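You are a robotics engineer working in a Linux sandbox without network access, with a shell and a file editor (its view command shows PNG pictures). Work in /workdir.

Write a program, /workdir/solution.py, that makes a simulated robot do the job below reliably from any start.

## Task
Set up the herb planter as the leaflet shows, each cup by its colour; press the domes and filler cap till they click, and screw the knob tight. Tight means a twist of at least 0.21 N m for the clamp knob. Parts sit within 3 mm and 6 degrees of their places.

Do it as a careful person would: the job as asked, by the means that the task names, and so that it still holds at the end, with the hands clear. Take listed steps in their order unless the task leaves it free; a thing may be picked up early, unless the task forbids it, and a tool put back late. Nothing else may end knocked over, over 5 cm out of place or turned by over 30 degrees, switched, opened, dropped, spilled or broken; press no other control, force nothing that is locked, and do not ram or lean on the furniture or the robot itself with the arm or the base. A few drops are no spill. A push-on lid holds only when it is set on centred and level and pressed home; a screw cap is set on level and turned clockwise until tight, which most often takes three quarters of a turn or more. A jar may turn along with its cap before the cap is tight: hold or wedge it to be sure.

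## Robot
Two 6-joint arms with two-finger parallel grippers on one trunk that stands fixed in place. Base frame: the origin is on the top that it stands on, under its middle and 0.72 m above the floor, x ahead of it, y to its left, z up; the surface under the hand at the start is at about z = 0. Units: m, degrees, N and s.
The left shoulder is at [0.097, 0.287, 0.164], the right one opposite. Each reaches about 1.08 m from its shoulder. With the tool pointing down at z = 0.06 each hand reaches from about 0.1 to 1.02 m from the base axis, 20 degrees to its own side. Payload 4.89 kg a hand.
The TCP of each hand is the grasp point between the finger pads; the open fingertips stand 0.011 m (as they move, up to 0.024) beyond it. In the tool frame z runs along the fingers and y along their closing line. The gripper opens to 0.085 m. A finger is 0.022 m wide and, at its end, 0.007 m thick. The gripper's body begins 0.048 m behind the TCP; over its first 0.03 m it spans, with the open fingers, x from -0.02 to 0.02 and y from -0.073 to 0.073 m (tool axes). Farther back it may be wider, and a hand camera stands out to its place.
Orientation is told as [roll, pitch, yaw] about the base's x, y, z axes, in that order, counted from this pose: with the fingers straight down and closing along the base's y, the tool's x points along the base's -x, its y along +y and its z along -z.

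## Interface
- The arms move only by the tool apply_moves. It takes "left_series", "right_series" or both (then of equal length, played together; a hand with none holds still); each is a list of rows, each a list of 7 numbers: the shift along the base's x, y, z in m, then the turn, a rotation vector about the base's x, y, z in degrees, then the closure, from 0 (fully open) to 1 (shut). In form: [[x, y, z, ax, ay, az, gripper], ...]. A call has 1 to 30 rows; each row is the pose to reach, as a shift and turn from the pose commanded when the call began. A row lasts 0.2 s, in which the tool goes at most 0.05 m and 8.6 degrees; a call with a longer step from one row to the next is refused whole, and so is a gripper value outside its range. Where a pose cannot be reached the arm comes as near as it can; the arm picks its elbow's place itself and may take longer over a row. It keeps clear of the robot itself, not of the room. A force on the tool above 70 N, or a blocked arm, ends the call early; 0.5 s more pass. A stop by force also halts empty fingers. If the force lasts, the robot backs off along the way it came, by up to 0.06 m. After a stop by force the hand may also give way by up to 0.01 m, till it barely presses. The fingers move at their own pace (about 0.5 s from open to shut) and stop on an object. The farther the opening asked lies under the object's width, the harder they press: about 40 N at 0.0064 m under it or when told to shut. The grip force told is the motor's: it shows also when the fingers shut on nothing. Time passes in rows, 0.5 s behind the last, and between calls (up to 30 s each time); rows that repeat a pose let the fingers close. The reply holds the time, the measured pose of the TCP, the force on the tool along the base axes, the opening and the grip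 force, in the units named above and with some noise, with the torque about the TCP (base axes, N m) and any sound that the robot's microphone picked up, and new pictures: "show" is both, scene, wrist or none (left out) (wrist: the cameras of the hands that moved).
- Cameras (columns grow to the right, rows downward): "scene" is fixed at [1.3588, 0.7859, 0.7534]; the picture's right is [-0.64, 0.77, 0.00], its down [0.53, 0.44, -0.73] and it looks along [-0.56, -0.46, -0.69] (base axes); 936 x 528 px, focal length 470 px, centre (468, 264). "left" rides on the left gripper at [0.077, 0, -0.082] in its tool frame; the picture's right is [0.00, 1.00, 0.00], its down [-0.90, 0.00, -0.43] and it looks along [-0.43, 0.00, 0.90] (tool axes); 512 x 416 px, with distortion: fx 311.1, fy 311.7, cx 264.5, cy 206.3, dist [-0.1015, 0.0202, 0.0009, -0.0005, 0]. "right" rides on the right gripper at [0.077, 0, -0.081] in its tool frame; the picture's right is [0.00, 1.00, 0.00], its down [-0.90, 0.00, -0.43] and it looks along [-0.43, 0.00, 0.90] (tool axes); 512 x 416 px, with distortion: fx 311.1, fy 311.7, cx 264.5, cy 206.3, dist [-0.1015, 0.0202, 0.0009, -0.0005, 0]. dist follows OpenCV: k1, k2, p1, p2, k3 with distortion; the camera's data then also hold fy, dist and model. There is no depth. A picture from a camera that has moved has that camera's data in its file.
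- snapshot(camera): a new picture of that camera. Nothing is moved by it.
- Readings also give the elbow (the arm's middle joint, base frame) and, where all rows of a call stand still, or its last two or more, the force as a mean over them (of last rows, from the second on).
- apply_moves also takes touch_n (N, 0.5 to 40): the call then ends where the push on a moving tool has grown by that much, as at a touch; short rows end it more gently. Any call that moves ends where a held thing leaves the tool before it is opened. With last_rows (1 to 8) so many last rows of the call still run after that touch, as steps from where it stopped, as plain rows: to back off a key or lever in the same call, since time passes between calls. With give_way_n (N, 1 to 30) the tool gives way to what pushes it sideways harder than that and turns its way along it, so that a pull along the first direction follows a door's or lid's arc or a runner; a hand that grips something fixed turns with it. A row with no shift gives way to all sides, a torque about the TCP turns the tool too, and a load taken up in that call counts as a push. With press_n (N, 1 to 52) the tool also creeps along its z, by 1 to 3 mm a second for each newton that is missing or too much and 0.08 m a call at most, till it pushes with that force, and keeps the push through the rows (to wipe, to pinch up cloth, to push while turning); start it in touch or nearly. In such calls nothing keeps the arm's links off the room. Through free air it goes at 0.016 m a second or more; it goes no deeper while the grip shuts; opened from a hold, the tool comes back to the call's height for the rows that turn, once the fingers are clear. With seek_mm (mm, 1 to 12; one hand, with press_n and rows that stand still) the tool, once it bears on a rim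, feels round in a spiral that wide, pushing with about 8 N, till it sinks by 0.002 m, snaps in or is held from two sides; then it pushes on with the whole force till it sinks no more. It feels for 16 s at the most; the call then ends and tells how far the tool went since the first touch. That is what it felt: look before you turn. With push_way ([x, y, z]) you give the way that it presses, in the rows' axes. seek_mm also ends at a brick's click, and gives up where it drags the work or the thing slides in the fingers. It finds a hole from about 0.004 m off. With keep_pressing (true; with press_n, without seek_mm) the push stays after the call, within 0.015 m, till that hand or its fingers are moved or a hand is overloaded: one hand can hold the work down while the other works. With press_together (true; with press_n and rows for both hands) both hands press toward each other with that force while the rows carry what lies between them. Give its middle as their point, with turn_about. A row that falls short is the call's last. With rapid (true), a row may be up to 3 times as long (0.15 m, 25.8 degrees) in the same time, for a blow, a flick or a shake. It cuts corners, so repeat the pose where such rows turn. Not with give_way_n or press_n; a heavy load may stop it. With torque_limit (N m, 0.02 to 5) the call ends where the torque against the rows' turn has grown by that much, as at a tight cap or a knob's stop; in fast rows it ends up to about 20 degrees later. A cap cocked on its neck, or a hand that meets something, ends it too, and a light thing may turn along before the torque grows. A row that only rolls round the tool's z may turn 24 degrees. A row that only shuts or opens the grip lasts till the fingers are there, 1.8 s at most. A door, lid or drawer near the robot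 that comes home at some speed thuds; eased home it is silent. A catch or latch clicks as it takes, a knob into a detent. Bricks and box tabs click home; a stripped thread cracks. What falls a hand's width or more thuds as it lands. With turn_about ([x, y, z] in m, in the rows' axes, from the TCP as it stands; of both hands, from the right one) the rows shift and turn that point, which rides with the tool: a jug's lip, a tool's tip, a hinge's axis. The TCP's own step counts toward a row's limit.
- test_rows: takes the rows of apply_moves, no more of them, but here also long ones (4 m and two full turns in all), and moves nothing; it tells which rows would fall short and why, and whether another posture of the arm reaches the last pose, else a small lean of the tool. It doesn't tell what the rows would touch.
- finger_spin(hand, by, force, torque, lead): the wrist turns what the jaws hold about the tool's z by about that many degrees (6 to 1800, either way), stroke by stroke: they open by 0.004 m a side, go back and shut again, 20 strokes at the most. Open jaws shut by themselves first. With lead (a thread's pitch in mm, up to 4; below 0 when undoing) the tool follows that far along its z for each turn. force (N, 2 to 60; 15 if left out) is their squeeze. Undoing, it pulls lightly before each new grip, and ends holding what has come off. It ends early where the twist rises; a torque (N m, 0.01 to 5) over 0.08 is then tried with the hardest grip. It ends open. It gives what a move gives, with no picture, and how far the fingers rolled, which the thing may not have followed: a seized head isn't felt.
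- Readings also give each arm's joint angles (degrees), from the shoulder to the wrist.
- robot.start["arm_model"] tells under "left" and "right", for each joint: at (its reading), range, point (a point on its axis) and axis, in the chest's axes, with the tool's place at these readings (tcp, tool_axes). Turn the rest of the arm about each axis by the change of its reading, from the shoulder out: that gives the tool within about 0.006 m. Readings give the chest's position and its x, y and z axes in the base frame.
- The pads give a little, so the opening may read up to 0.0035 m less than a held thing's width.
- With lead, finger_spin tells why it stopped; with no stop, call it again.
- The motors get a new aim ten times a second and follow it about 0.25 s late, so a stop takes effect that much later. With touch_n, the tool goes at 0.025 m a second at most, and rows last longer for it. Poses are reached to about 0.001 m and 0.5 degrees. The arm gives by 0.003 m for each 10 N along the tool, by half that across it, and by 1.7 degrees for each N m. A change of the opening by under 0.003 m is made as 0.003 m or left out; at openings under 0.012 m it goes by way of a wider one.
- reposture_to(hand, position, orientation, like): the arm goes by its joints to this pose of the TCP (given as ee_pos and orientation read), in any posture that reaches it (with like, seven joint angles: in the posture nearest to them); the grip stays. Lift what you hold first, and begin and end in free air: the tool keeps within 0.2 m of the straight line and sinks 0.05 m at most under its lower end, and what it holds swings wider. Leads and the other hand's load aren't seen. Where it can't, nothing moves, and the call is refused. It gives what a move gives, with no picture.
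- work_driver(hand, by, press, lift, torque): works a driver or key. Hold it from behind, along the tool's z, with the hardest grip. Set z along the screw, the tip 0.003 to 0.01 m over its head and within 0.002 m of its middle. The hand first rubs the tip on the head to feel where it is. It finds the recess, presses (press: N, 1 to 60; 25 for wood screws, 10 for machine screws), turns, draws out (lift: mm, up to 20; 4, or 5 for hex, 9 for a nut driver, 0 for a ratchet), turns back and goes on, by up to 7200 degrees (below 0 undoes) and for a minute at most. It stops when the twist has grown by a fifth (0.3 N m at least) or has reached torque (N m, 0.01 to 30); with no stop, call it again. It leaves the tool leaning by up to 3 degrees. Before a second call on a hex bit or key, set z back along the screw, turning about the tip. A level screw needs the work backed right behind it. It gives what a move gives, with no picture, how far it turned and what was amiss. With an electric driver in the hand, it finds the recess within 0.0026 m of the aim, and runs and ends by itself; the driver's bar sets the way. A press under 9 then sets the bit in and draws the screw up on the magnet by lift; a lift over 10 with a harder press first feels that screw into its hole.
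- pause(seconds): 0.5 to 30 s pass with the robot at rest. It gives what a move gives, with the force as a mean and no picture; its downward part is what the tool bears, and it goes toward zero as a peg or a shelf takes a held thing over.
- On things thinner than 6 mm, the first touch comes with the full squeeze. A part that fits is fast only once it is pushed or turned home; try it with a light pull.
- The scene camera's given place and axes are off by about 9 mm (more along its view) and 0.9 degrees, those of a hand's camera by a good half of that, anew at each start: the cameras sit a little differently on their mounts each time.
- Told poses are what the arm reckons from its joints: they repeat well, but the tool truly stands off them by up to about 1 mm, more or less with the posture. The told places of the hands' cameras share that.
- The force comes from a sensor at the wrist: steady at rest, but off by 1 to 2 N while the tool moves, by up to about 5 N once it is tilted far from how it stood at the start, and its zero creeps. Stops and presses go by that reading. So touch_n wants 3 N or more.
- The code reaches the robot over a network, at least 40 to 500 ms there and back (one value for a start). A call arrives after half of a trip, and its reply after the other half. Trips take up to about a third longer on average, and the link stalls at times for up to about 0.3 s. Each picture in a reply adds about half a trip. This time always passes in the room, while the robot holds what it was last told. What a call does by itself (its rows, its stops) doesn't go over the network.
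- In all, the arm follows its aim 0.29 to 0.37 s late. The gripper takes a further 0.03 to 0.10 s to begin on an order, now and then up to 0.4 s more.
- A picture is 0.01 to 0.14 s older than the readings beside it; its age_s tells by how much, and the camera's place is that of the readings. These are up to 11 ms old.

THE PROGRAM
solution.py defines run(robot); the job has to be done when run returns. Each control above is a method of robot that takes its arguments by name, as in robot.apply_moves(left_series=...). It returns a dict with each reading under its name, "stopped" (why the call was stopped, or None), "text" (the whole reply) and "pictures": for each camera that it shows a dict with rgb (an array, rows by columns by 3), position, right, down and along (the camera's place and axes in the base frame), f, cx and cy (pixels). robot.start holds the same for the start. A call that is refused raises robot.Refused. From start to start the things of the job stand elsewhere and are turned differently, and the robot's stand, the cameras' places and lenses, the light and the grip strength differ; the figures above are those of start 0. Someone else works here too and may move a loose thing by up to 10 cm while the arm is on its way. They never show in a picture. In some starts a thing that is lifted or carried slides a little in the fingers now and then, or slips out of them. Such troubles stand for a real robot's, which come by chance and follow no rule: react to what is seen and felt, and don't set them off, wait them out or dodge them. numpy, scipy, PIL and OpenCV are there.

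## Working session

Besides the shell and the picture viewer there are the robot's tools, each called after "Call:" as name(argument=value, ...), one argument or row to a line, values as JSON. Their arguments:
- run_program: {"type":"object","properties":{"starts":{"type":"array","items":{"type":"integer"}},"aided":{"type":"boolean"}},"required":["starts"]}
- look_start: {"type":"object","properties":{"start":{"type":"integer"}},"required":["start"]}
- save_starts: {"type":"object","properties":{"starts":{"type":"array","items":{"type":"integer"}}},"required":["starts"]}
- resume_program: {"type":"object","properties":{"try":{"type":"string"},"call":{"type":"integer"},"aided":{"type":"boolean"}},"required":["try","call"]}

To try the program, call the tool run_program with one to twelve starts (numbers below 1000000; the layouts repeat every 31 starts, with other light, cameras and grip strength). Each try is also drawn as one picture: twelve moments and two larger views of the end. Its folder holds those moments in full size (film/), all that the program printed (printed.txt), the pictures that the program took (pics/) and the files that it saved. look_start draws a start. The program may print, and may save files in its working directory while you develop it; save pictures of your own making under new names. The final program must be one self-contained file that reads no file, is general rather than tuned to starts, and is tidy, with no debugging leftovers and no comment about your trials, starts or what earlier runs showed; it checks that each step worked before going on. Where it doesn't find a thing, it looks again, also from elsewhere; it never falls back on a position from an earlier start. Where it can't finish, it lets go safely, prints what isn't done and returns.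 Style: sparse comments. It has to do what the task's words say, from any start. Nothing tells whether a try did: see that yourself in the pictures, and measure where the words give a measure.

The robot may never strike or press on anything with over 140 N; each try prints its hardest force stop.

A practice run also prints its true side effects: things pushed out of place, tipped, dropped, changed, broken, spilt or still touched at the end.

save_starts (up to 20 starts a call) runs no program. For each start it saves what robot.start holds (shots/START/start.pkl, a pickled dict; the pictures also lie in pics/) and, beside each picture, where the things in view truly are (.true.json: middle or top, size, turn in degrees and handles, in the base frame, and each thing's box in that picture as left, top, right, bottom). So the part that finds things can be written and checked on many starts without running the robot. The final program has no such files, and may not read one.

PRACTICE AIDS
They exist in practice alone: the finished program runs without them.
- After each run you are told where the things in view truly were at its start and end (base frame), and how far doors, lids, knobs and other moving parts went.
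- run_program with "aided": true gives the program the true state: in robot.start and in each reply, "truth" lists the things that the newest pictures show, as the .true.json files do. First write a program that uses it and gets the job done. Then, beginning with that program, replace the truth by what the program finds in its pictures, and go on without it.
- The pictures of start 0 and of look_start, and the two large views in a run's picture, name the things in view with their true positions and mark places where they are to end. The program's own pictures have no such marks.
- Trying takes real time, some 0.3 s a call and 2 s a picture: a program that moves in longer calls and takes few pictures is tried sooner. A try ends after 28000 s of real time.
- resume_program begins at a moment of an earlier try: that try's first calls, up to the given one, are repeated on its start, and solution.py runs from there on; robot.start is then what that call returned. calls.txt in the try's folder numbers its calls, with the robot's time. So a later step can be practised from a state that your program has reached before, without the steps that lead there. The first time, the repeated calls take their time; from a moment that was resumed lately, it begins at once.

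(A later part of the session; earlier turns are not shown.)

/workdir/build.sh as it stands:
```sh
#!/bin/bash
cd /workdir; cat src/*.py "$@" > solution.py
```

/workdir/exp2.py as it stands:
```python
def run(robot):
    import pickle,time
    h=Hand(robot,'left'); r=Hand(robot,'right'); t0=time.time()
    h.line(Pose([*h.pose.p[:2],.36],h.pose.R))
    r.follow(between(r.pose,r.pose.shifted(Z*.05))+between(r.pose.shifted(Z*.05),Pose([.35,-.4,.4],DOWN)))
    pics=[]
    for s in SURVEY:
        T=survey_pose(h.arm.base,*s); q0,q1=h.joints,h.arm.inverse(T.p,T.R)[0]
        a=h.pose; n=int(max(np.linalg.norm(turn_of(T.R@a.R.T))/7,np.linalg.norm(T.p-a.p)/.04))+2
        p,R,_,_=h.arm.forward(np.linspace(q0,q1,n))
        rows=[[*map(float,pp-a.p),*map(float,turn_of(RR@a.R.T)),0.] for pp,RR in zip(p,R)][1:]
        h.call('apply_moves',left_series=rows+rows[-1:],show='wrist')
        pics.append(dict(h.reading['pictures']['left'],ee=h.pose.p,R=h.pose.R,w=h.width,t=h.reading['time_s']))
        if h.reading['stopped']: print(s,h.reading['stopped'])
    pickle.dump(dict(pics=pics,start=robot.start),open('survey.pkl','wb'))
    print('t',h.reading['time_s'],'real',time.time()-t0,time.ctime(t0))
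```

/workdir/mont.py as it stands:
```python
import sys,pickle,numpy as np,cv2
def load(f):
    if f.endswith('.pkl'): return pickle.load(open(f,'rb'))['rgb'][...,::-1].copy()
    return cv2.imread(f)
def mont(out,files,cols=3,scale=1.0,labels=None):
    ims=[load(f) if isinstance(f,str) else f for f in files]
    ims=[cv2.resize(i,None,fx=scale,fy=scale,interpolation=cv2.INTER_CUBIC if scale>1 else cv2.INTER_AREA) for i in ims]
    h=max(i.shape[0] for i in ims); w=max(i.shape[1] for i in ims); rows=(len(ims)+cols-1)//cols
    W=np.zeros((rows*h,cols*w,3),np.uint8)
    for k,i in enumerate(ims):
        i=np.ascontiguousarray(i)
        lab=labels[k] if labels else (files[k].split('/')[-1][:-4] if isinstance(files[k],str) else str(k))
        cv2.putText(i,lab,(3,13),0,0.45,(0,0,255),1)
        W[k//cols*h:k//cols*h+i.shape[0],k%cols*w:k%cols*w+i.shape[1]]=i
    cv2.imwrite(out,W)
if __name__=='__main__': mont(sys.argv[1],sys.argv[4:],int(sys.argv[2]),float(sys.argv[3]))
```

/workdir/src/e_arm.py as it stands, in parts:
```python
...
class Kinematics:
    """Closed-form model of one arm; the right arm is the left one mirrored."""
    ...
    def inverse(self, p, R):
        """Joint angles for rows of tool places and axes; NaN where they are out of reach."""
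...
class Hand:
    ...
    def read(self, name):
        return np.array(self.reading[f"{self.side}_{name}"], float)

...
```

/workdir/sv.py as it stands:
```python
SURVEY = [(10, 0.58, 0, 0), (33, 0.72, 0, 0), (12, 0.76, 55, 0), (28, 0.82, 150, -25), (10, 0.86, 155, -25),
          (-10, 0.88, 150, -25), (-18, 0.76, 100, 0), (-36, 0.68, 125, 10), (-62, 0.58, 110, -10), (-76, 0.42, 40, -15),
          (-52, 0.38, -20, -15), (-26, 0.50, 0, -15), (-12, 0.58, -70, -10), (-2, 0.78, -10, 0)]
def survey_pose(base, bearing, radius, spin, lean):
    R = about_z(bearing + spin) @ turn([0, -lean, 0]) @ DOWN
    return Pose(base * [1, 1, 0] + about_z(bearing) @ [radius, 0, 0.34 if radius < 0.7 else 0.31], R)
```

Call:
run_program(
  starts=[0,1,2,3,4,5,6,7,8,9,10,11],
)

```text
start 0: the program ran to its end; ended at 45 s after 16 calls; force stops 0; side effects: none; picture: runs/008_start0/film.png
truly, at the start (base frame, m): planter tank middle [0.583, 0.348, 0.04], turned 46.0 degrees; water pump middle [1.01, 0.69, 0.029], turned -10.0 degrees; planter deck middle [0.365, 0.098, 0.023], turned 52.0 degrees; purple pod cup middle [0.888, 0.524, 0.036], turned 45.0 degrees; seed pellet middle [0.893, 0.307, 0.039], turned 89.0 degrees; yellow pod cup middle [0.782, 0.444, 0.036], turned -34.0 degrees; seed pellet middle [0.895, 0.423, 0.039], turned 45.0 degrees; orange pod cup middle [1.055, 0.546, 0.018], turned -41.0 degrees; seed pellet middle [0.941, 0.47, 0.039], turned 45.0 degrees; blue pod cup middle [0.841, 0.477, 0.036], turned 45.0 degrees; seed pellet middle [0.884, 0.243, 0.031], turned -64.0 degrees; level stick middle [0.876, 0.707, 0.007], turned -39.0 degrees; lamp post middle [0.502, 0.103, 0.108], turned 52.0 degrees; grow lamp middle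 [0.471, -0.01, 0.017], turned 52.0 degrees; clear dome middle [0.801, 0.313, 0.018], turned 103.0 degrees; clear dome middle [1.128, 0.564, 0.018], turned -163.0 degrees
truly, at the end (base frame, m): planter tank middle [0.583, 0.348, 0.04], turned 46.0 degrees; water pump middle [1.01, 0.69, 0.029], turned -10.0 degrees; planter deck middle [0.365, 0.098, 0.023], turned 52.0 degrees; purple pod cup middle [0.888, 0.524, 0.036], turned 45.0 degrees; seed pellet middle [0.893, 0.307, 0.039], turned 89.0 degrees; yellow pod cup middle [0.782, 0.444, 0.036], turned -34.0 degrees; seed pellet middle [0.895, 0.423, 0.039], turned 45.0 degrees; orange pod cup middle [1.055, 0.546, 0.018], turned -41.0 degrees; seed pellet middle [0.941, 0.47, 0.039], turned 45.0 degrees; blue pod cup middle [0.841, 0.477, 0.036], turned 45.0 degrees; seed pellet middle [0.884, 0.243, 0.031], turned -64.0 degrees; level stick middle [0.876, 0.707, 0.007], turned -39.0 degrees; lamp post middle [0.502, 0.103, 0.108], turned 52.0 degrees; grow lamp middle [0.471, -0.01, 0.017], turned 52.0 degrees; clear dome middle [0.801, 0.313, 0.018], turned 103.0 degrees; clear dome middle [1.128, 0.564, 0.018], turned -163.0 degrees
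t 45.0 real 84.05789518356323 Sat Jan  2 03:26:04 2027

start 1: the program ran to its end; ended at 43 s after 16 calls; force stops 0; side effects: none; picture: runs/008_start1/film.png
truly, at the start (base frame, m): planter tank middle [0.498, 0.332, 0.04], turned 40.0 degrees; water pump middle [0.745, 0.227, 0.029], turned 32.0 degrees; planter deck middle [0.211, 0.111, 0.023], turned -155.0 degrees; purple pod cup middle [0.799, 0.508, 0.036], turned 49.0 degrees; seed pellet middle [0.927, 0.49, 0.039], turned -13.0 degrees; yellow pod cup middle [0.682, 0.405, 0.036], turned 127.0 degrees; seed pellet middle [0.813, 0.408, 0.039], turned 49.0 degrees; orange pod cup middle [0.799, 0.633, 0.036], turned -156.0 degrees; seed pellet middle [0.856, 0.458, 0.039], turned 49.0 degrees; blue pod cup middle [0.77, 0.448, 0.036], turned 77.0 degrees; seed pellet middle [0.929, 0.644, 0.031], turned 106.0 degrees; level stick middle [0.64, 0.497, 0.012], turned 23.0 degrees; lamp post middle [0.424, 0.095, 0.108], turned 45.0 degrees; grow lamp middle [0.407, -0.067, 0.017], turned -141.0 degrees; clear dome middle [0.587, 0.193, 0.018], turned -173.0 degrees; clear dome middle [0.865, 0.362, 0.026], turned 49.0 degrees
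truly, at the end (base frame, m): planter tank middle [0.498, 0.332, 0.04], turned 40.0 degrees; water pump middle [0.745, 0.227, 0.029], turned 32.0 degrees; planter deck middle [0.211, 0.111, 0.023], turned -155.0 degrees; purple pod cup middle [0.799, 0.508, 0.036], turned 49.0 degrees; seed pellet middle [0.927, 0.49, 0.039], turned -13.0 degrees; yellow pod cup middle [0.682, 0.405, 0.036], turned 127.0 degrees; seed pellet middle [0.813, 0.408, 0.039], turned 49.0 degrees; orange pod cup middle [0.799, 0.633, 0.036], turned -156.0 degrees; seed pellet middle [0.856, 0.458, 0.039], turned 49.0 degrees; blue pod cup middle [0.77, 0.448, 0.036], turned 77.0 degrees; seed pellet middle [0.929, 0.644, 0.031], turned 106.0 degrees; lamp post middle [0.424, 0.095, 0.108], turned 45.0 degrees; grow lamp middle [0.407, -0.067, 0.017], turned -141.0 degrees; clear dome middle [0.587, 0.193, 0.018], turned -173.0 degrees; clear dome middle [0.865, 0.362, 0.026], turned 49.0 degrees; clear dome middle [0.72, 0.283, 0.018], turned -46.0 degrees
t 42.7 real 81.14009523391724 Sat Jan  2 03:26:04 2027

start 2: the program ran to its end; ended at 44 s after 16 calls; force stops 0; side effects: none; picture: runs/008_start2/film.png
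truly, at the start (base frame, m): planter tank middle [0.501, 0.412, 0.04], turned 45.0 degrees; water pump middle [0.692, 0.523, 0.037], turned 25.0 degrees; planter deck middle [0.214, 0.189, 0.022], turned -142.0 degrees; purple pod cup middle [0.817, 0.595, 0.036], turned 45.0 degrees; seed pellet middle [0.745, 0.26, 0.031], turned -49.0 degrees; yellow pod cup middle [0.69, 0.417, 0.028], turned -136.0 degrees; seed pellet middle [0.824, 0.494, 0.039], turned 45.0 degrees; orange pod cup middle [0.864, 0.641, 0.036], turned 45.0 degrees; seed pellet middle [0.871, 0.541, 0.039], turned 45.0 degrees; blue pod cup middle [0.77, 0.548, 0.036], turned 45.0 degrees; seed pellet middle [0.817, 0.318, 0.031], turned 130.0 degrees; level stick middle [0.942, 0.444, 0.012], turned 45.0 degrees; lamp post middle [0.444, 0.158, 0.108], turned 46.0 degrees; grow lamp middle [0.403, 0.049, 0.017], turned 46.0 degrees; clear dome middle [1.056, 0.598, 0.018], turned 108.0 degrees; clear dome middle [0.567, 0.211, 0.018], turned 89.0 degrees
truly, at the end (base frame, m): planter tank middle [0.501, 0.412, 0.04], turned 45.0 degrees; water pump middle [0.692, 0.523, 0.037], turned 25.0 degrees; planter deck middle [0.214, 0.189, 0.022], turned -142.0 degrees; purple pod cup middle [0.817, 0.595, 0.036], turned 45.0 degrees; seed pellet middle [0.745, 0.26, 0.031], turned -49.0 degrees; yellow pod cup middle [0.69, 0.417, 0.028], turned -136.0 degrees; seed pellet middle [0.824, 0.494, 0.039], turned 45.0 degrees; orange pod cup middle [0.864, 0.641, 0.036], turned 45.0 degrees; seed pellet middle [0.871, 0.541, 0.039], turned 45.0 degrees; blue pod cup middle [0.77, 0.548, 0.036], turned 45.0 degrees; seed pellet middle [0.817, 0.318, 0.031], turned 130.0 degrees; level stick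 middle [0.942, 0.444, 0.012], turned 45.0 degrees; grow lamp middle [0.403, 0.049, 0.017], turned 46.0 degrees; clear dome middle [1.056, 0.598, 0.018], turned 108.0 degrees; clear dome middle [0.567, 0.211, 0.018], turned 89.0 degrees; clear dome middle [1.01, 0.691, 0.018], turned 147.0 degrees
t 43.4 real 83.55924940109253 Sat Jan  2 03:26:33 2027

start 3: the program ran to its end; ended at 43 s after 16 calls; force stops 0; side effects: none; picture: runs/008_start3/film.png
truly, at the start (base frame, m): planter tank middle [0.545, 0.357, 0.04], turned 45.0 degrees; water pump middle [0.929, 0.324, 0.037], turned 110.0 degrees; planter deck middle [0.3, 0.076, 0.023], turned 7.0 degrees; purple pod cup middle [0.888, 0.524, 0.036], turned 45.0 degrees; seed pellet middle [0.847, 0.722, 0.031], turned -135.0 degrees; yellow pod cup middle [0.729, 0.404, 0.019], turned 87.0 degrees; seed pellet middle [0.895, 0.423, 0.039], turned 45.0 degrees; orange pod cup middle [1.0, 0.612, 0.028], turned -96.0 degrees; seed pellet middle [0.941, 0.47, 0.039], turned 45.0 degrees; blue pod cup middle [0.842, 0.464, 0.036], turned -67.0 degrees; seed pellet middle [1.089, 0.596, 0.031], turned 129.0 degrees; level stick middle [1.043, 0.403, 0.011], turned 61.0 degrees; lamp post middle [0.522, 0.055, 0.108], turned 41.0 degrees; grow lamp middle [0.47, -0.05, 0.017], turned 41.0 degrees; clear dome middle [0.681, 0.275, 0.018], turned -159.0 degrees; clear dome middle [0.782, 0.222, 0.018], turned 0.0 degrees
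truly, at the end (base frame, m): planter tank middle [0.545, 0.357, 0.04], turned 45.0 degrees; water pump middle [0.929, 0.324, 0.037], turned 110.0 degrees; planter deck middle [0.3, 0.076, 0.023], turned 7.0 degrees; purple pod cup middle [0.888, 0.524, 0.036], turned 45.0 degrees; seed pellet middle [0.847, 0.722, 0.031], turned -135.0 degrees; yellow pod cup middle [0.729, 0.404, 0.019], turned 87.0 degrees; seed pellet middle [0.895, 0.423, 0.039], turned 45.0 degrees; orange pod cup middle [1.0, 0.612, 0.028], turned -96.0 degrees; seed pellet middle [0.941, 0.47, 0.039], turned 45.0 degrees; blue pod cup middle [0.842, 0.464, 0.036], turned -67.0 degrees; seed pellet middle [1.089, 0.596, 0.031], turned 129.0 degrees; level stick middle [1.043, 0.403, 0.011], turned 61.0 degrees; lamp post middle [0.522, 0.055, 0.108], turned 41.0 degrees; grow lamp middle [0.47, -0.05, 0.017], turned 41.0 degrees; clear dome middle [0.681, 0.275, 0.018], turned -159.0 degrees; clear dome middle [0.782, 0.222, 0.018], turned 0.0 degrees
t 42.5 real 80.18648195266724 Sat Jan  2 03:26:31 2027

start 4: the program ran to its end; ended at 44 s after 16 calls; force stops 0; side effects: none; picture: runs/008_start4/film.png
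truly, at the start (base frame, m): planter tank middle [0.571, 0.338, 0.04], turned 46.0 degrees; water pump middle [0.696, 0.475, 0.037], turned 134.0 degrees; planter deck middle [0.321, 0.041, 0.023], turned -137.0 degrees; purple pod cup middle [0.881, 0.523, 0.036], turned 45.0 degrees; seed pellet middle [0.905, 0.686, 0.031], turned 161.0 degrees; yellow pod cup middle [0.787, 0.43, 0.036], turned 45.0 degrees; seed pellet middle [0.888, 0.423, 0.039], turned 45.0 degrees; orange pod cup middle [1.012, 0.674, 0.028], turned -10.0 degrees; seed pellet middle [0.935, 0.47, 0.039], turned 45.0 degrees; blue pod cup middle [0.834, 0.477, 0.036], turned 45.0 degrees; seed pellet middle [0.886, 0.345, 0.039], turned -176.0 degrees; level stick middle [0.839, 0.693, 0.007], turned -37.0 degrees; lamp post middle [0.51, 0.086, 0.108], turned 58.0 degrees; grow lamp middle [0.492, -0.03, 0.017], turned 58.0 degrees; clear dome middle [0.698, 0.198, 0.018], turned -32.0 degrees; clear dome middle [0.953, 0.295, 0.018], turned -5.0 degrees
truly, at the end (base frame, m): planter tank middle [0.571, 0.338, 0.04], turned 46.0 degrees; water pump middle [0.696, 0.475, 0.037], turned 134.0 degrees; planter deck middle [0.321, 0.041, 0.023], turned -137.0 degrees; purple pod cup middle [0.881, 0.523, 0.036], turned 45.0 degrees; seed pellet middle [0.905, 0.686, 0.031], turned 161.0 degrees; yellow pod cup middle [0.787, 0.43, 0.036], turned 45.0 degrees; seed pellet middle [0.888, 0.423, 0.039], turned 45.0 degrees; orange pod cup middle [1.012, 0.674, 0.028], turned -10.0 degrees; seed pellet middle [0.935, 0.47, 0.039], turned 45.0 degrees; blue pod cup middle [0.834, 0.477, 0.036], turned 45.0 degrees; seed pellet middle [0.886, 0.345, 0.039], turned -176.0 degrees; level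 stick middle [0.839, 0.693, 0.007], turned -37.0 degrees; lamp post middle [0.51, 0.086, 0.108], turned 58.0 degrees; grow lamp middle [0.492, -0.03, 0.017], turned 58.0 degrees; clear dome middle [0.698, 0.198, 0.018], turned -32.0 degrees; clear dome middle [0.953, 0.295, 0.018], turned -5.0 degrees
t 43.9 real 81.02949714660645 Sat Jan  2 03:26:04 2027

start 5: the program ran to its end; ended at 43 s after 16 calls; force stops 0; side effects: none; picture: runs/008_start5/film.png
truly, at the start (base frame, m): planter tank middle [0.531, 0.311, 0.04], turned 44.0 degrees; water pump middle [0.95, 0.68, 0.029], turned 143.0 degrees; planter deck middle [0.267, 0.088, 0.023], turned -35.0 degrees; purple pod cup middle [0.852, 0.488, 0.036], turned 45.0 degrees; seed pellet middle [0.787, 0.368, 0.039], turned -15.0 degrees; yellow pod cup middle [0.695, 0.283, 0.028], turned -39.0 degrees; seed pellet middle [0.859, 0.388, 0.039], turned 45.0 degrees; orange pod cup middle [0.899, 0.535, 0.036], turned 45.0 degrees; seed pellet middle [0.906, 0.435, 0.039], turned 45.0 degrees; blue pod cup middle [0.805, 0.442, 0.036], turned 45.0 degrees; seed pellet middle [0.945, 0.297, 0.031], turned 0.0 degrees; level stick middle [0.974, 0.334, 0.012], turned 173.0 degrees; lamp post middle [0.471, 0.051, 0.108], turned 47.0 degrees; grow lamp middle [0.486, -0.075, 0.022], turned 42.0 degrees; clear dome middle [0.834, 0.258, 0.024], turned -60.0 degrees; clear dome middle [0.75, 0.235, 0.018], turned 153.0 degrees
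truly, at the end (base frame, m): planter tank middle [0.531, 0.311, 0.04], turned 44.0 degrees; water pump middle [0.95, 0.68, 0.029], turned 143.0 degrees; planter deck middle [0.267, 0.088, 0.023], turned -35.0 degrees; purple pod cup middle [0.852, 0.488, 0.036], turned 45.0 degrees; seed pellet middle [0.787, 0.368, 0.039], turned -15.0 degrees; yellow pod cup middle [0.695, 0.283, 0.028], turned -39.0 degrees; seed pellet middle [0.859, 0.388, 0.039], turned 45.0 degrees; orange pod cup middle [0.899, 0.535, 0.036], turned 45.0 degrees; seed pellet middle [0.906, 0.435, 0.039], turned 45.0 degrees; blue pod cup middle [0.805, 0.442, 0.036], turned 45.0 degrees; seed pellet middle [0.945, 0.297, 0.031], turned 0.0 degrees; level stick middle [0.974, 0.334, 0.012], turned 173.0 degrees; lamp post middle [0.471, 0.051, 0.108], turned 47.0 degrees; grow lamp middle [0.486, -0.075, 0.022], turned 42.0 degrees; clear dome middle [0.834, 0.258, 0.024], turned -60.0 degrees; clear dome middle [0.75, 0.235, 0.018], turned 153.0 degrees
t 42.4 real 85.57673239707947 Sat Jan  2 03:26:31 2027

start 6: the program ran to its end; ended at 44 s after 16 calls; force stops 0; side effects: none; picture: runs/008_start6/film.png
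truly, at the start (base frame, m): planter tank middle [0.571, 0.341, 0.04], turned 35.0 degrees; water pump middle [0.725, 0.298, 0.029], turned -137.0 degrees; planter deck middle [0.339, 0.111, 0.023], turned -153.0 degrees; purple pod cup middle [0.888, 0.524, 0.036], turned 45.0 degrees; seed pellet middle [0.828, 0.261, 0.031], turned 50.0 degrees; yellow pod cup middle [0.773, 0.423, 0.036], turned -135.0 degrees; seed pellet middle [0.895, 0.423, 0.039], turned 45.0 degrees; orange pod cup middle [0.69, 0.693, 0.028], turned 141.0 degrees; seed pellet middle [0.941, 0.47, 0.039], turned 45.0 degrees; blue pod cup middle [0.841, 0.477, 0.036], turned 45.0 degrees; seed pellet middle [0.963, 0.658, 0.031], turned -164.0 degrees; level stick middle [0.784, 0.33, 0.007], turned 19.0 degrees; lamp post middle [0.535, 0.069, 0.108], turned 46.0 degrees; grow lamp middle [0.492, -0.04, 0.017], turned 46.0 degrees; clear dome middle [0.883, 0.339, 0.026], turned 36.0 degrees; clear dome middle [0.632, 0.147, 0.018], turned -110.0 degrees
truly, at the end (base frame, m): planter tank middle [0.571, 0.341, 0.04], turned 35.0 degrees; water pump middle [0.725, 0.298, 0.029], turned -137.0 degrees; planter deck middle [0.339, 0.111, 0.023], turned -153.0 degrees; purple pod cup middle [0.888, 0.524, 0.036], turned 45.0 degrees; seed pellet middle [0.828, 0.261, 0.031], turned 50.0 degrees; yellow pod cup middle [0.773, 0.423, 0.036], turned -135.0 degrees; seed pellet middle [0.895, 0.423, 0.039], turned 45.0 degrees; orange pod cup middle [0.69, 0.693, 0.028], turned 141.0 degrees; seed pellet middle [0.941, 0.47, 0.039], turned 45.0 degrees; blue pod cup middle [0.841, 0.477, 0.036], turned 45.0 degrees; seed pellet middle [0.963, 0.658, 0.031], turned -164.0 degrees;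 level stick middle [0.784, 0.33, 0.007], turned 19.0 degrees; lamp post middle [0.535, 0.069, 0.108], turned 46.0 degrees; grow lamp middle [0.492, -0.04, 0.017], turned 46.0 degrees; clear dome middle [0.883, 0.339, 0.026], turned 36.0 degrees; clear dome middle [0.632, 0.147, 0.018], turned -110.0 degrees
t 43.8 real 78.42104911804199 Sat Jan  2 03:26:58 2027

start 7: the program ran to its end; ended at 42 s after 16 calls; force stops 0; side effects: none; picture: runs/008_start7/film.png
truly, at the start (base frame, m): planter tank middle [0.522, 0.341, 0.04], turned -40.0 degrees; water pump middle [0.735, 0.559, 0.037], turned -153.0 degrees; planter deck middle [0.326, 0.148, 0.023], turned 39.0 degrees; purple pod cup middle [0.843, 0.544, 0.036], turned 45.0 degrees; seed pellet middle [0.711, 0.231, 0.031], turned -100.0 degrees; yellow pod cup middle [0.75, 0.451, 0.036], turned 45.0 degrees; seed pellet middle [0.85, 0.443, 0.039], turned 45.0 degrees; orange pod cup middle [0.815, 0.835, 0.028], turned -178.0 degrees; seed pellet middle [0.897, 0.49, 0.039], turned 45.0 degrees; blue pod cup middle [0.796, 0.497, 0.036], turned 45.0 degrees; seed pellet middle [0.942, 0.392, 0.039], turned -104.0 degrees; level stick middle [0.73, 0.356, 0.007], turned 44.0 degrees; lamp post middle [0.46, 0.123, 0.108], turned 39.0 degrees; grow lamp middle [0.406, 0.019, 0.017], turned 39.0 degrees; clear dome middle [0.617, 0.141, 0.018], turned -161.0 degrees; clear dome middle [0.719, 0.136, 0.018], turned -26.0 degrees
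truly, at the end (base frame, m): planter tank middle [0.522, 0.341, 0.04], turned -40.0 degrees; water pump middle [0.735, 0.559, 0.037], turned -153.0 degrees; planter deck middle [0.326, 0.148, 0.023], turned 39.0 degrees; purple pod cup middle [0.843, 0.544, 0.036], turned 45.0 degrees; seed pellet middle [0.711, 0.231, 0.031], turned -100.0 degrees; yellow pod cup middle [0.75, 0.451, 0.036], turned 45.0 degrees; seed pellet middle [0.85, 0.443, 0.039], turned 45.0 degrees; orange pod cup middle [0.815, 0.835, 0.028], turned -178.0 degrees; seed pellet middle [0.897, 0.49, 0.039], turned 45.0 degrees; blue pod cup middle [0.796, 0.497, 0.036], turned 45.0 degrees; seed pellet middle [0.942, 0.392, 0.039], turned -104.0 degrees; level stick middle [0.73, 0.356, 0.007], turned 44.0 degrees; lamp post middle [0.46, 0.123, 0.108], turned 39.0 degrees; grow lamp middle [0.406, 0.019, 0.017], turned 39.0 degrees; clear dome middle [0.617, 0.141, 0.018], turned -161.0 degrees; clear dome middle [0.719, 0.136, 0.018], turned -26.0 degrees
t 41.7 real 77.76140713691711 Sat Jan  2 03:26:59 2027

start 8: the program ran to its end; ended at 46 s after 16 calls; force stops 0; side effects: none; picture: runs/008_start8/film.png
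truly, at the start (base frame, m): planter tank middle [0.543, 0.352, 0.04], turned 44.0 degrees; water pump middle [0.706, 0.286, 0.029], turned -127.0 degrees; planter deck middle [0.301, 0.055, 0.023], turned 78.0 degrees; purple pod cup middle [0.881, 0.512, 0.036], turned 45.0 degrees; seed pellet middle [0.885, 0.606, 0.039], turned 147.0 degrees; yellow pod cup middle [0.8, 0.386, 0.036], turned 153.0 degrees; seed pellet middle [0.889, 0.412, 0.039], turned 45.0 degrees; orange pod cup middle [0.981, 0.719, 0.028], turned -174.0 degrees; seed pellet middle [0.935, 0.459, 0.039], turned 45.0 degrees; blue pod cup middle [0.835, 0.465, 0.036], turned 45.0 degrees; seed pellet middle [0.784, 0.727, 0.031], turned -77.0 degrees; level stick middle [0.765, 0.336, 0.007], turned 180.0 degrees; lamp post middle [0.524, 0.057, 0.108], turned 45.0 degrees; grow lamp middle [0.48, -0.052, 0.017], turned 45.0 degrees; clear dome middle [0.791, 0.257, 0.018], turned 172.0 degrees; clear dome middle [0.646, 0.117, 0.018], turned 150.0 degrees
truly, at the end (base frame, m): planter tank middle [0.543, 0.352, 0.04], turned 44.0 degrees; water pump middle [0.706, 0.286, 0.029], turned -127.0 degrees; planter deck middle [0.301, 0.055, 0.023], turned 78.0 degrees; purple pod cup middle [0.881, 0.512, 0.036], turned 45.0 degrees; seed pellet middle [0.885, 0.606, 0.039], turned 147.0 degrees; yellow pod cup middle [0.8, 0.386, 0.036], turned 153.0 degrees; seed pellet middle [0.889, 0.412, 0.039], turned 45.0 degrees; orange pod cup middle [0.981, 0.719, 0.028], turned -174.0 degrees; seed pellet middle [0.935, 0.459, 0.039], turned 45.0 degrees; blue pod cup middle [0.835, 0.465, 0.036], turned 45.0 degrees; seed pellet middle [0.784, 0.727, 0.031], turned -77.0 degrees; level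 stick middle [0.765, 0.336, 0.007], turned 180.0 degrees; lamp post middle [0.524, 0.057, 0.108], turned 45.0 degrees; grow lamp middle [0.48, -0.052, 0.017], turned 45.0 degrees; clear dome middle [0.791, 0.257, 0.018], turned 172.0 degrees; clear dome middle [0.646, 0.117, 0.018], turned 150.0 degrees
t 46.1 real 86.44268870353699 Sat Jan  2 03:26:31 2027

start 9: the program ran to its end; ended at 45 s after 16 calls; force stops 0; side effects: none; picture: runs/008_start9/film.png
truly, at the start (base frame, m): planter tank middle [0.549, 0.483, 0.04], turned 42.0 degrees; water pump middle [0.573, 0.283, 0.029], turned 146.0 degrees; planter deck middle [0.263, 0.182, 0.023], turned -109.0 degrees; purple pod cup middle [0.852, 0.63, 0.036], turned 45.0 degrees; seed pellet middle [0.69, 0.445, 0.031], turned -41.0 degrees; yellow pod cup middle [0.829, 0.444, 0.036], turned 152.0 degrees; seed pellet middle [0.859, 0.529, 0.039], turned 45.0 degrees; orange pod cup middle [0.919, 0.791, 0.028], turned 71.0 degrees; seed pellet middle [0.906, 0.576, 0.039], turned 45.0 degrees; blue pod cup middle [0.806, 0.583, 0.036], turned 45.0 degrees; seed pellet middle [0.837, 0.873, 0.031], turned -154.0 degrees; level stick middle [0.759, 0.468, 0.011], turned 2.0 degrees; lamp post middle [0.48, 0.227, 0.108], turned 52.0 degrees; grow lamp middle [0.45, 0.114, 0.017], turned 52.0 degrees; clear dome middle [0.687, 0.201, 0.018], turned 68.0 degrees; clear dome middle [0.88, 0.399, 0.026], turned 159.0 degrees
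truly, at the end (base frame, m): planter tank middle [0.549, 0.483, 0.04], turned 42.0 degrees; water pump middle [0.573, 0.283, 0.029], turned 146.0 degrees; planter deck middle [0.263, 0.182, 0.023], turned -109.0 degrees; purple pod cup middle [0.852, 0.63, 0.036], turned 45.0 degrees; seed pellet middle [0.69, 0.445, 0.031], turned -41.0 degrees; yellow pod cup middle [0.829, 0.444, 0.036], turned 152.0 degrees; seed pellet middle [0.859, 0.529, 0.039], turned 45.0 degrees; orange pod cup middle [0.919, 0.791, 0.028], turned 71.0 degrees; seed pellet middle [0.906, 0.576, 0.039], turned 45.0 degrees; blue pod cup middle [0.806, 0.583, 0.036], turned 45.0 degrees; seed pellet middle [0.837, 0.873, 0.031], turned -154.0 degrees; level stick middle [0.759, 0.468, 0.011], turned 2.0 degrees; lamp post middle [0.48, 0.227, 0.108], turned 52.0 degrees; grow lamp middle [0.45, 0.114, 0.017], turned 52.0 degrees; clear dome middle [0.687, 0.201, 0.018], turned 68.0 degrees; clear dome middle [0.88, 0.399, 0.026], turned 159.0 degrees
t 44.5 real 80.23523330688477 Sat Jan  2 03:26:59 2027

start 10: the program ran to its end; ended at 44 s after 16 calls; force stops 0; side effects: none; picture: runs/008_start10/film.png
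truly, at the start (base frame, m): planter tank middle [0.561, 0.347, 0.04], turned 45.0 degrees; water pump middle [0.832, 0.698, 0.029], turned -18.0 degrees; planter deck middle [0.369, 0.113, 0.023], turned 34.0 degrees; purple pod cup middle [0.888, 0.524, 0.036], turned 45.0 degrees; seed pellet middle [0.716, 0.139, 0.031], turned 98.0 degrees; yellow pod cup middle [0.696, 0.541, 0.019], turned -86.0 degrees; seed pellet middle [0.895, 0.423, 0.039], turned 45.0 degrees; orange pod cup middle [0.959, 0.588, 0.036], turned -30.0 degrees; seed pellet middle [0.941, 0.47, 0.039], turned 45.0 degrees; blue pod cup middle [0.841, 0.477, 0.036], turned 45.0 degrees; seed pellet middle [1.025, 0.492, 0.039], turned -163.0 degrees; level stick middle [0.77, 0.569, 0.012], turned 88.0 degrees; lamp post middle [0.5, 0.074, 0.108], turned 34.0 degrees; grow lamp middle [0.436, -0.024, 0.017], turned 34.0 degrees; clear dome middle [1.014, 0.417, 0.026], turned 2.0 degrees; clear dome middle [0.873, 0.226, 0.018], turned -130.0 degrees
truly, at the end (base frame, m): planter tank middle [0.561, 0.347, 0.04], turned 45.0 degrees; water pump middle [0.832, 0.698, 0.029], turned -18.0 degrees; planter deck middle [0.369, 0.113, 0.023], turned 34.0 degrees; purple pod cup middle [0.888, 0.524, 0.036], turned 45.0 degrees; seed pellet middle [0.716, 0.139, 0.031], turned 98.0 degrees; yellow pod cup middle [0.696, 0.541, 0.019], turned -86.0 degrees; seed pellet middle [0.895, 0.423, 0.039], turned 45.0 degrees; orange pod cup middle [0.959, 0.588, 0.036], turned -30.0 degrees; seed pellet middle [0.941, 0.47, 0.039], turned 45.0 degrees; blue pod cup middle [0.841, 0.477, 0.036], turned 45.0 degrees; seed pellet middle [1.025, 0.492, 0.039], turned -163.0 degrees; level stick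 middle [0.77, 0.569, 0.012], turned 88.0 degrees; lamp post middle [0.5, 0.074, 0.108], turned 34.0 degrees; grow lamp middle [0.436, -0.024, 0.017], turned 34.0 degrees; clear dome middle [1.014, 0.417, 0.026], turned 2.0 degrees; clear dome middle [0.873, 0.226, 0.018], turned -130.0 degrees
t 43.7 real 79.35655808448792 Sat Jan  2 03:26:59 2027

start 11: the program ran to its end; ended at 46 s after 16 calls; force stops 0; side effects: none; picture: runs/008_start11/film.png
truly, at the start (base frame, m): planter tank middle [0.579, 0.364, 0.04], turned 40.0 degrees; water pump middle [0.965, 0.425, 0.037], turned -137.0 degrees; planter deck middle [0.352, 0.119, 0.023], turned 56.0 degrees; purple pod cup middle [0.888, 0.524, 0.036], turned 45.0 degrees; seed pellet middle [0.827, 0.614, 0.039], turned -96.0 degrees; yellow pod cup middle [0.651, 0.583, 0.028], turned 8.0 degrees; seed pellet middle [0.895, 0.423, 0.039], turned 45.0 degrees; orange pod cup middle [1.022, 0.585, 0.019], turned 143.0 degrees; seed pellet middle [0.941, 0.47, 0.039], turned 45.0 degrees; blue pod cup middle [0.841, 0.477, 0.036], turned 45.0 degrees; seed pellet middle [1.119, 0.504, 0.031], turned -18.0 degrees; level stick middle [1.006, 0.627, 0.007], turned -19.0 degrees; lamp post middle [0.517, 0.118, 0.108], turned 52.0 degrees; grow lamp middle [0.486, 0.005, 0.017], turned 52.0 degrees; clear dome middle [0.973, 0.318, 0.022], turned -175.0 degrees; clear dome middle [0.821, 0.799, 0.018], turned -90.0 degrees
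truly, at the end (base frame, m): planter tank middle [0.579, 0.364, 0.04], turned 40.0 degrees; water pump middle [0.965, 0.425, 0.037], turned -137.0 degrees; planter deck middle [0.352, 0.119, 0.023], turned 56.0 degrees; purple pod cup middle [0.888, 0.524, 0.036], turned 45.0 degrees; seed pellet middle [0.827, 0.614, 0.039], turned -96.0 degrees; yellow pod cup middle [0.651, 0.583, 0.028], turned 8.0 degrees; seed pellet middle [0.895, 0.423, 0.039], turned 45.0 degrees; orange pod cup middle [1.022, 0.585, 0.019], turned 143.0 degrees; seed pellet middle [0.941, 0.47, 0.039], turned 45.0 degrees; blue pod cup middle [0.841, 0.477, 0.036], turned 45.0 degrees; seed pellet middle [1.119, 0.504, 0.031], turned -18.0 degrees; level stick middle [1.006, 0.627, 0.007], turned -19.0 degrees; lamp post middle [0.517, 0.118, 0.108], turned 52.0 degrees; grow lamp middle [0.486, 0.005, 0.017], turned 52.0 degrees; clear dome middle [0.973, 0.318, 0.022], turned -175.0 degrees; clear dome middle [0.821, 0.799, 0.018], turned -90.0 degrees
t 46.1 real 84.8779616355896 Sat Jan  2 03:26:04 2027
```

```bash
cd /workdir; cat > v/t.py <<'E'
exec(open('dev.py').read())
d=pickle.load(open(f'runs/008_start{sys.argv[1]}/survey.pkl','rb'))
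mont('v/m.png',[p['rgb'][...,::-1].copy() for p in d['pics']],4,.95)
print([p['age_s'] for p in d['pics']])
E
python v/t.py 7
```

```text
[0.036, 0.025, 0.041, 0.026, 0.047, 0.037, 0.037, 0.035, 0.025, 0.052, 0.039, 0.037, 0.037, 0.041]
```

View /workdir/v/m.png

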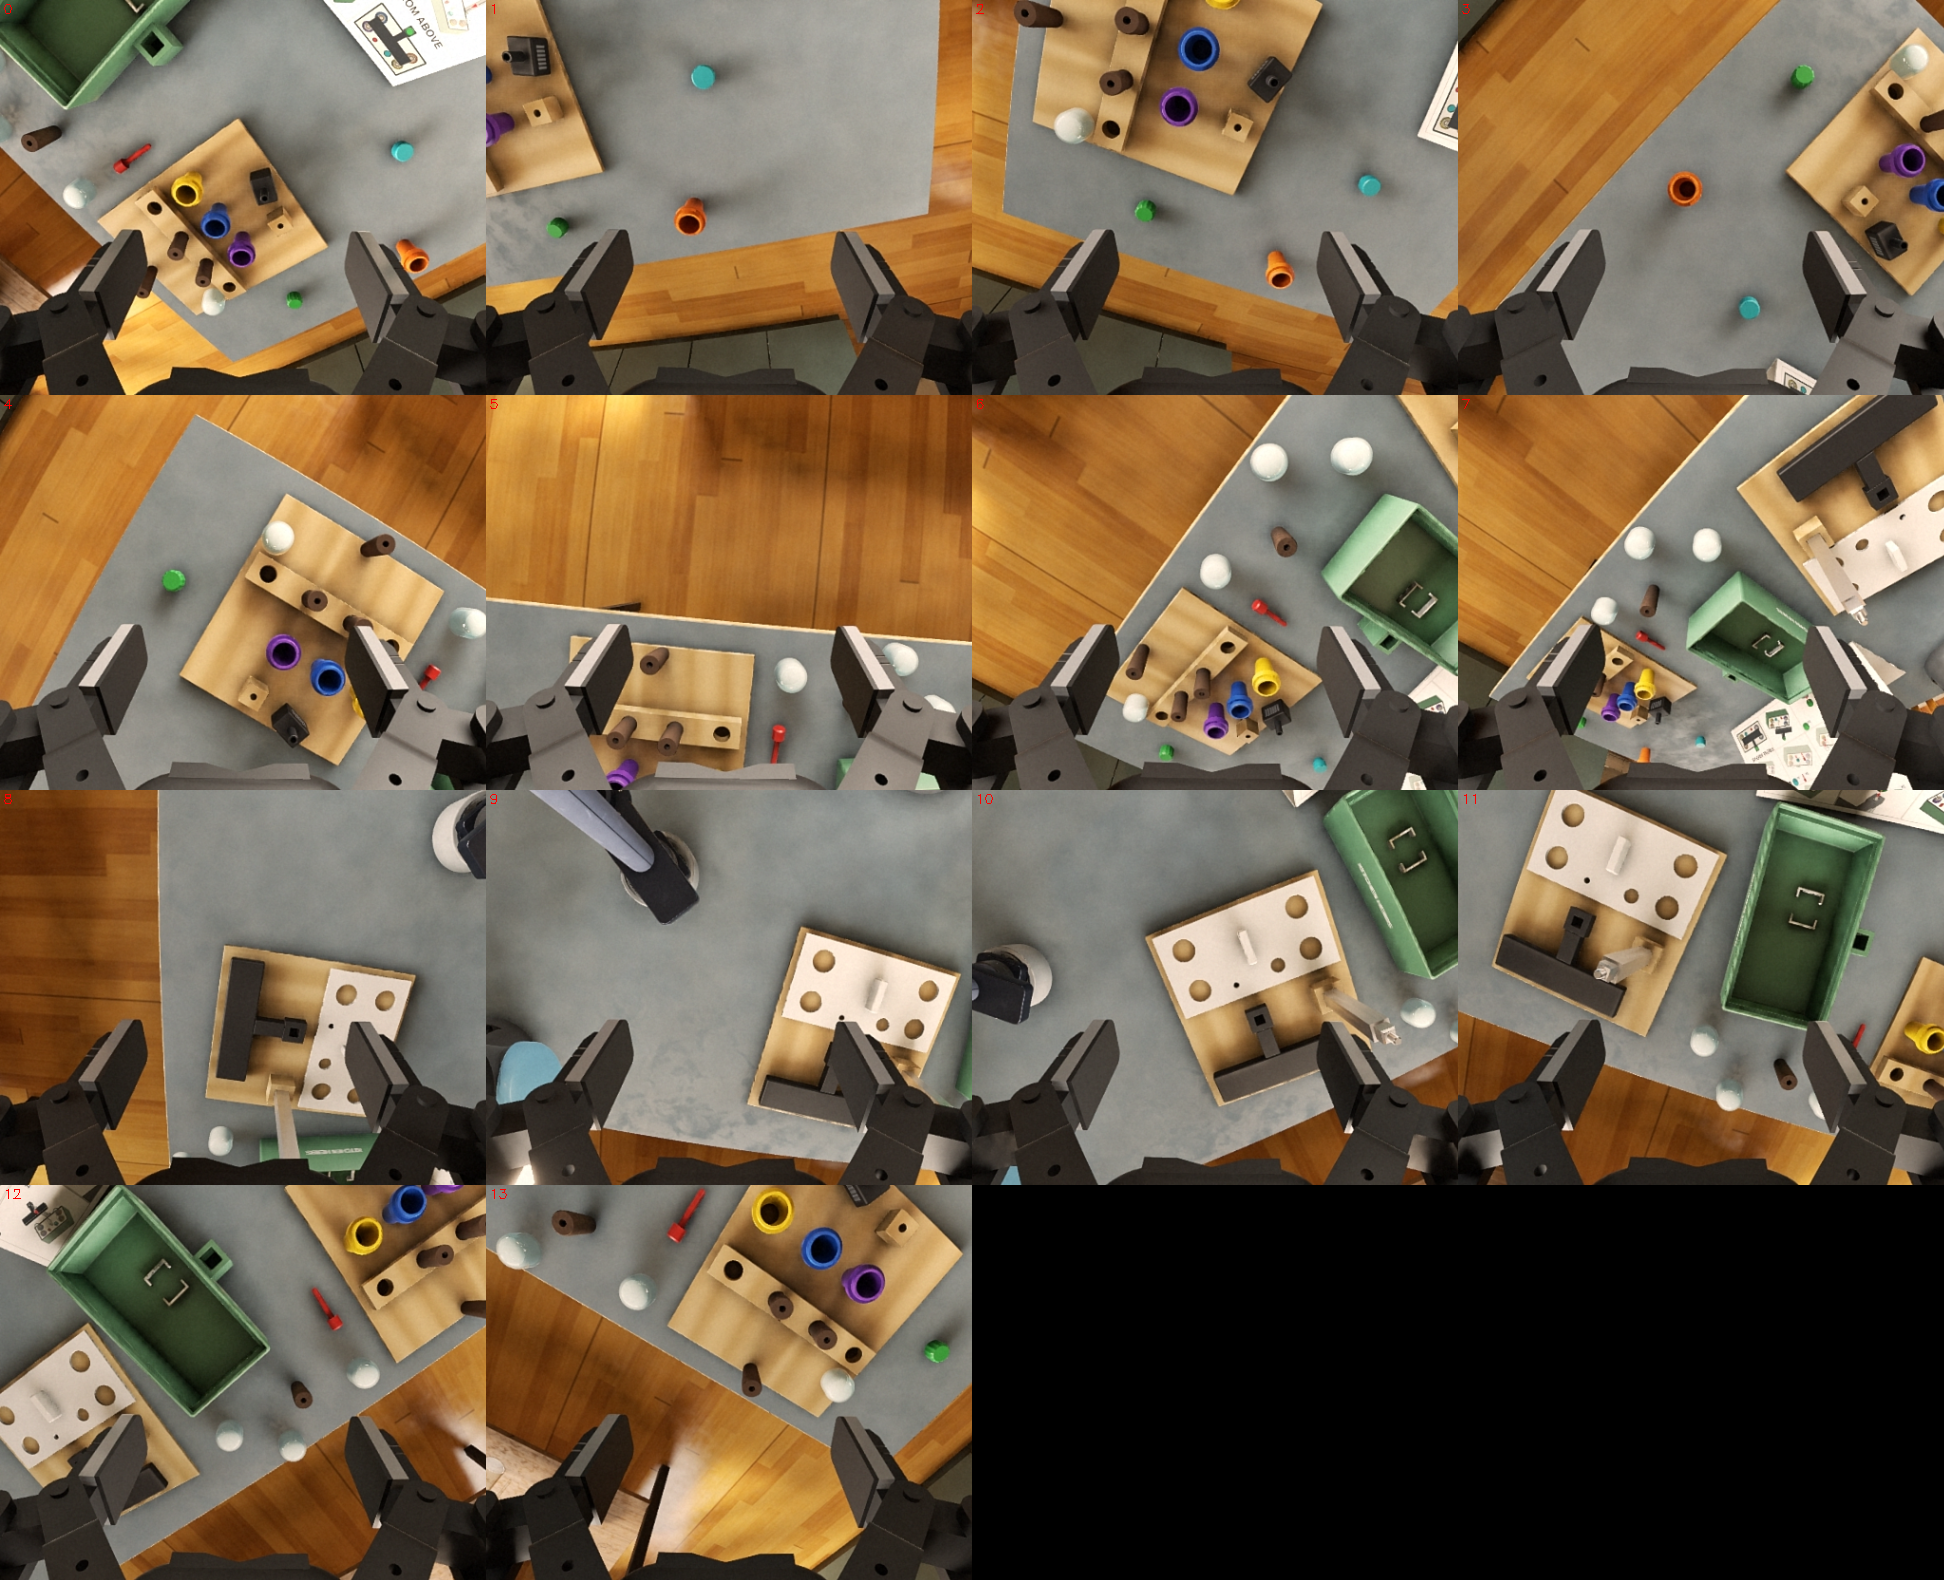

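```bash
cd /workdir; python - <<'E'
s=open('sv.py').read()
i=s.index('def survey_pose')
open('sv.py','w').write('''SURVEY = [(10, 0.58, 0, 0), (33, 0.72, 0, 0), (12, 0.76, 55, 0), (28, 0.82, 150, -25), (8, 0.86, 155, -25),
          (4, 0.70, 160, 15), (-14, 0.76, 105, 0), (-18, 0.58, 150, 20), (-45, 0.62, 120, 0), (-72, 0.45, 60, -10),
          (-52, 0.38, -20, -15), (-26, 0.50, 0, -15), (-12, 0.58, -70, -10), (-2, 0.78, -10, 0)]
'''+s[i:])
E
cat > v/t2.py <<'E'
exec(open('dev.py').read()); exec(open('sv.py').read())
st=pickle.load(open('shots/0/start.pkl','rb')); K=Kinematics(st,'left')
for s in SURVEY:
    T=survey_pose(K.base,*s); q=K.inverse(T.p,T.R)[0]; print(s,q.round(0))
E
python v/t2.py;  sed -i "s/    print('t',h.reading.*//" exp2.py; ./build.sh sv.py exp2.py
```

```text
(10, 0.58, 0, 0) [-23.  10.  80.  90.  90. -13.]
(33, 0.72, 0, 0) [-44.  31.  56.  87.  90. -11.]
(12, 0.76, 55, 0) [-22.  38.  45.  82.  90.  45.]
(28, 0.82, 150, -25) [-43.  33.  60. 111.  73. 138.]
(8, 0.86, 155, -25) [-21.  40.  50. 110.  75. 144.]
(4, 0.7, 160, 15) [-13.  38.  41.  66.  97. 152.]
(-14, 0.76, 105, 0) [ 4. 38. 45. 82. 90. 95.]
(-18, 0.58, 150, 20) [ 10.  21.  64.  69. 102. 144.]
(-45, 0.62, 120, 0) [ 33.  15.  73.  89.  90. 108.]
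(-72, 0.45, 60, -10) [51. -5. 94. 82. 84. 39.]
(-52, 0.38, -20, -15) [ 37. -10.  98.  76.  99. -34.]
(-26, 0.5, 0, -15) [ 12.   8.  80.  73.  94. -13.]
(-12, 0.58, -70, -10) [  3.  12.  78.  88. 100. -79.]
(-2, 0.78, -10, 0) [ -8.  42.  38.  80.  90. -20.]
```

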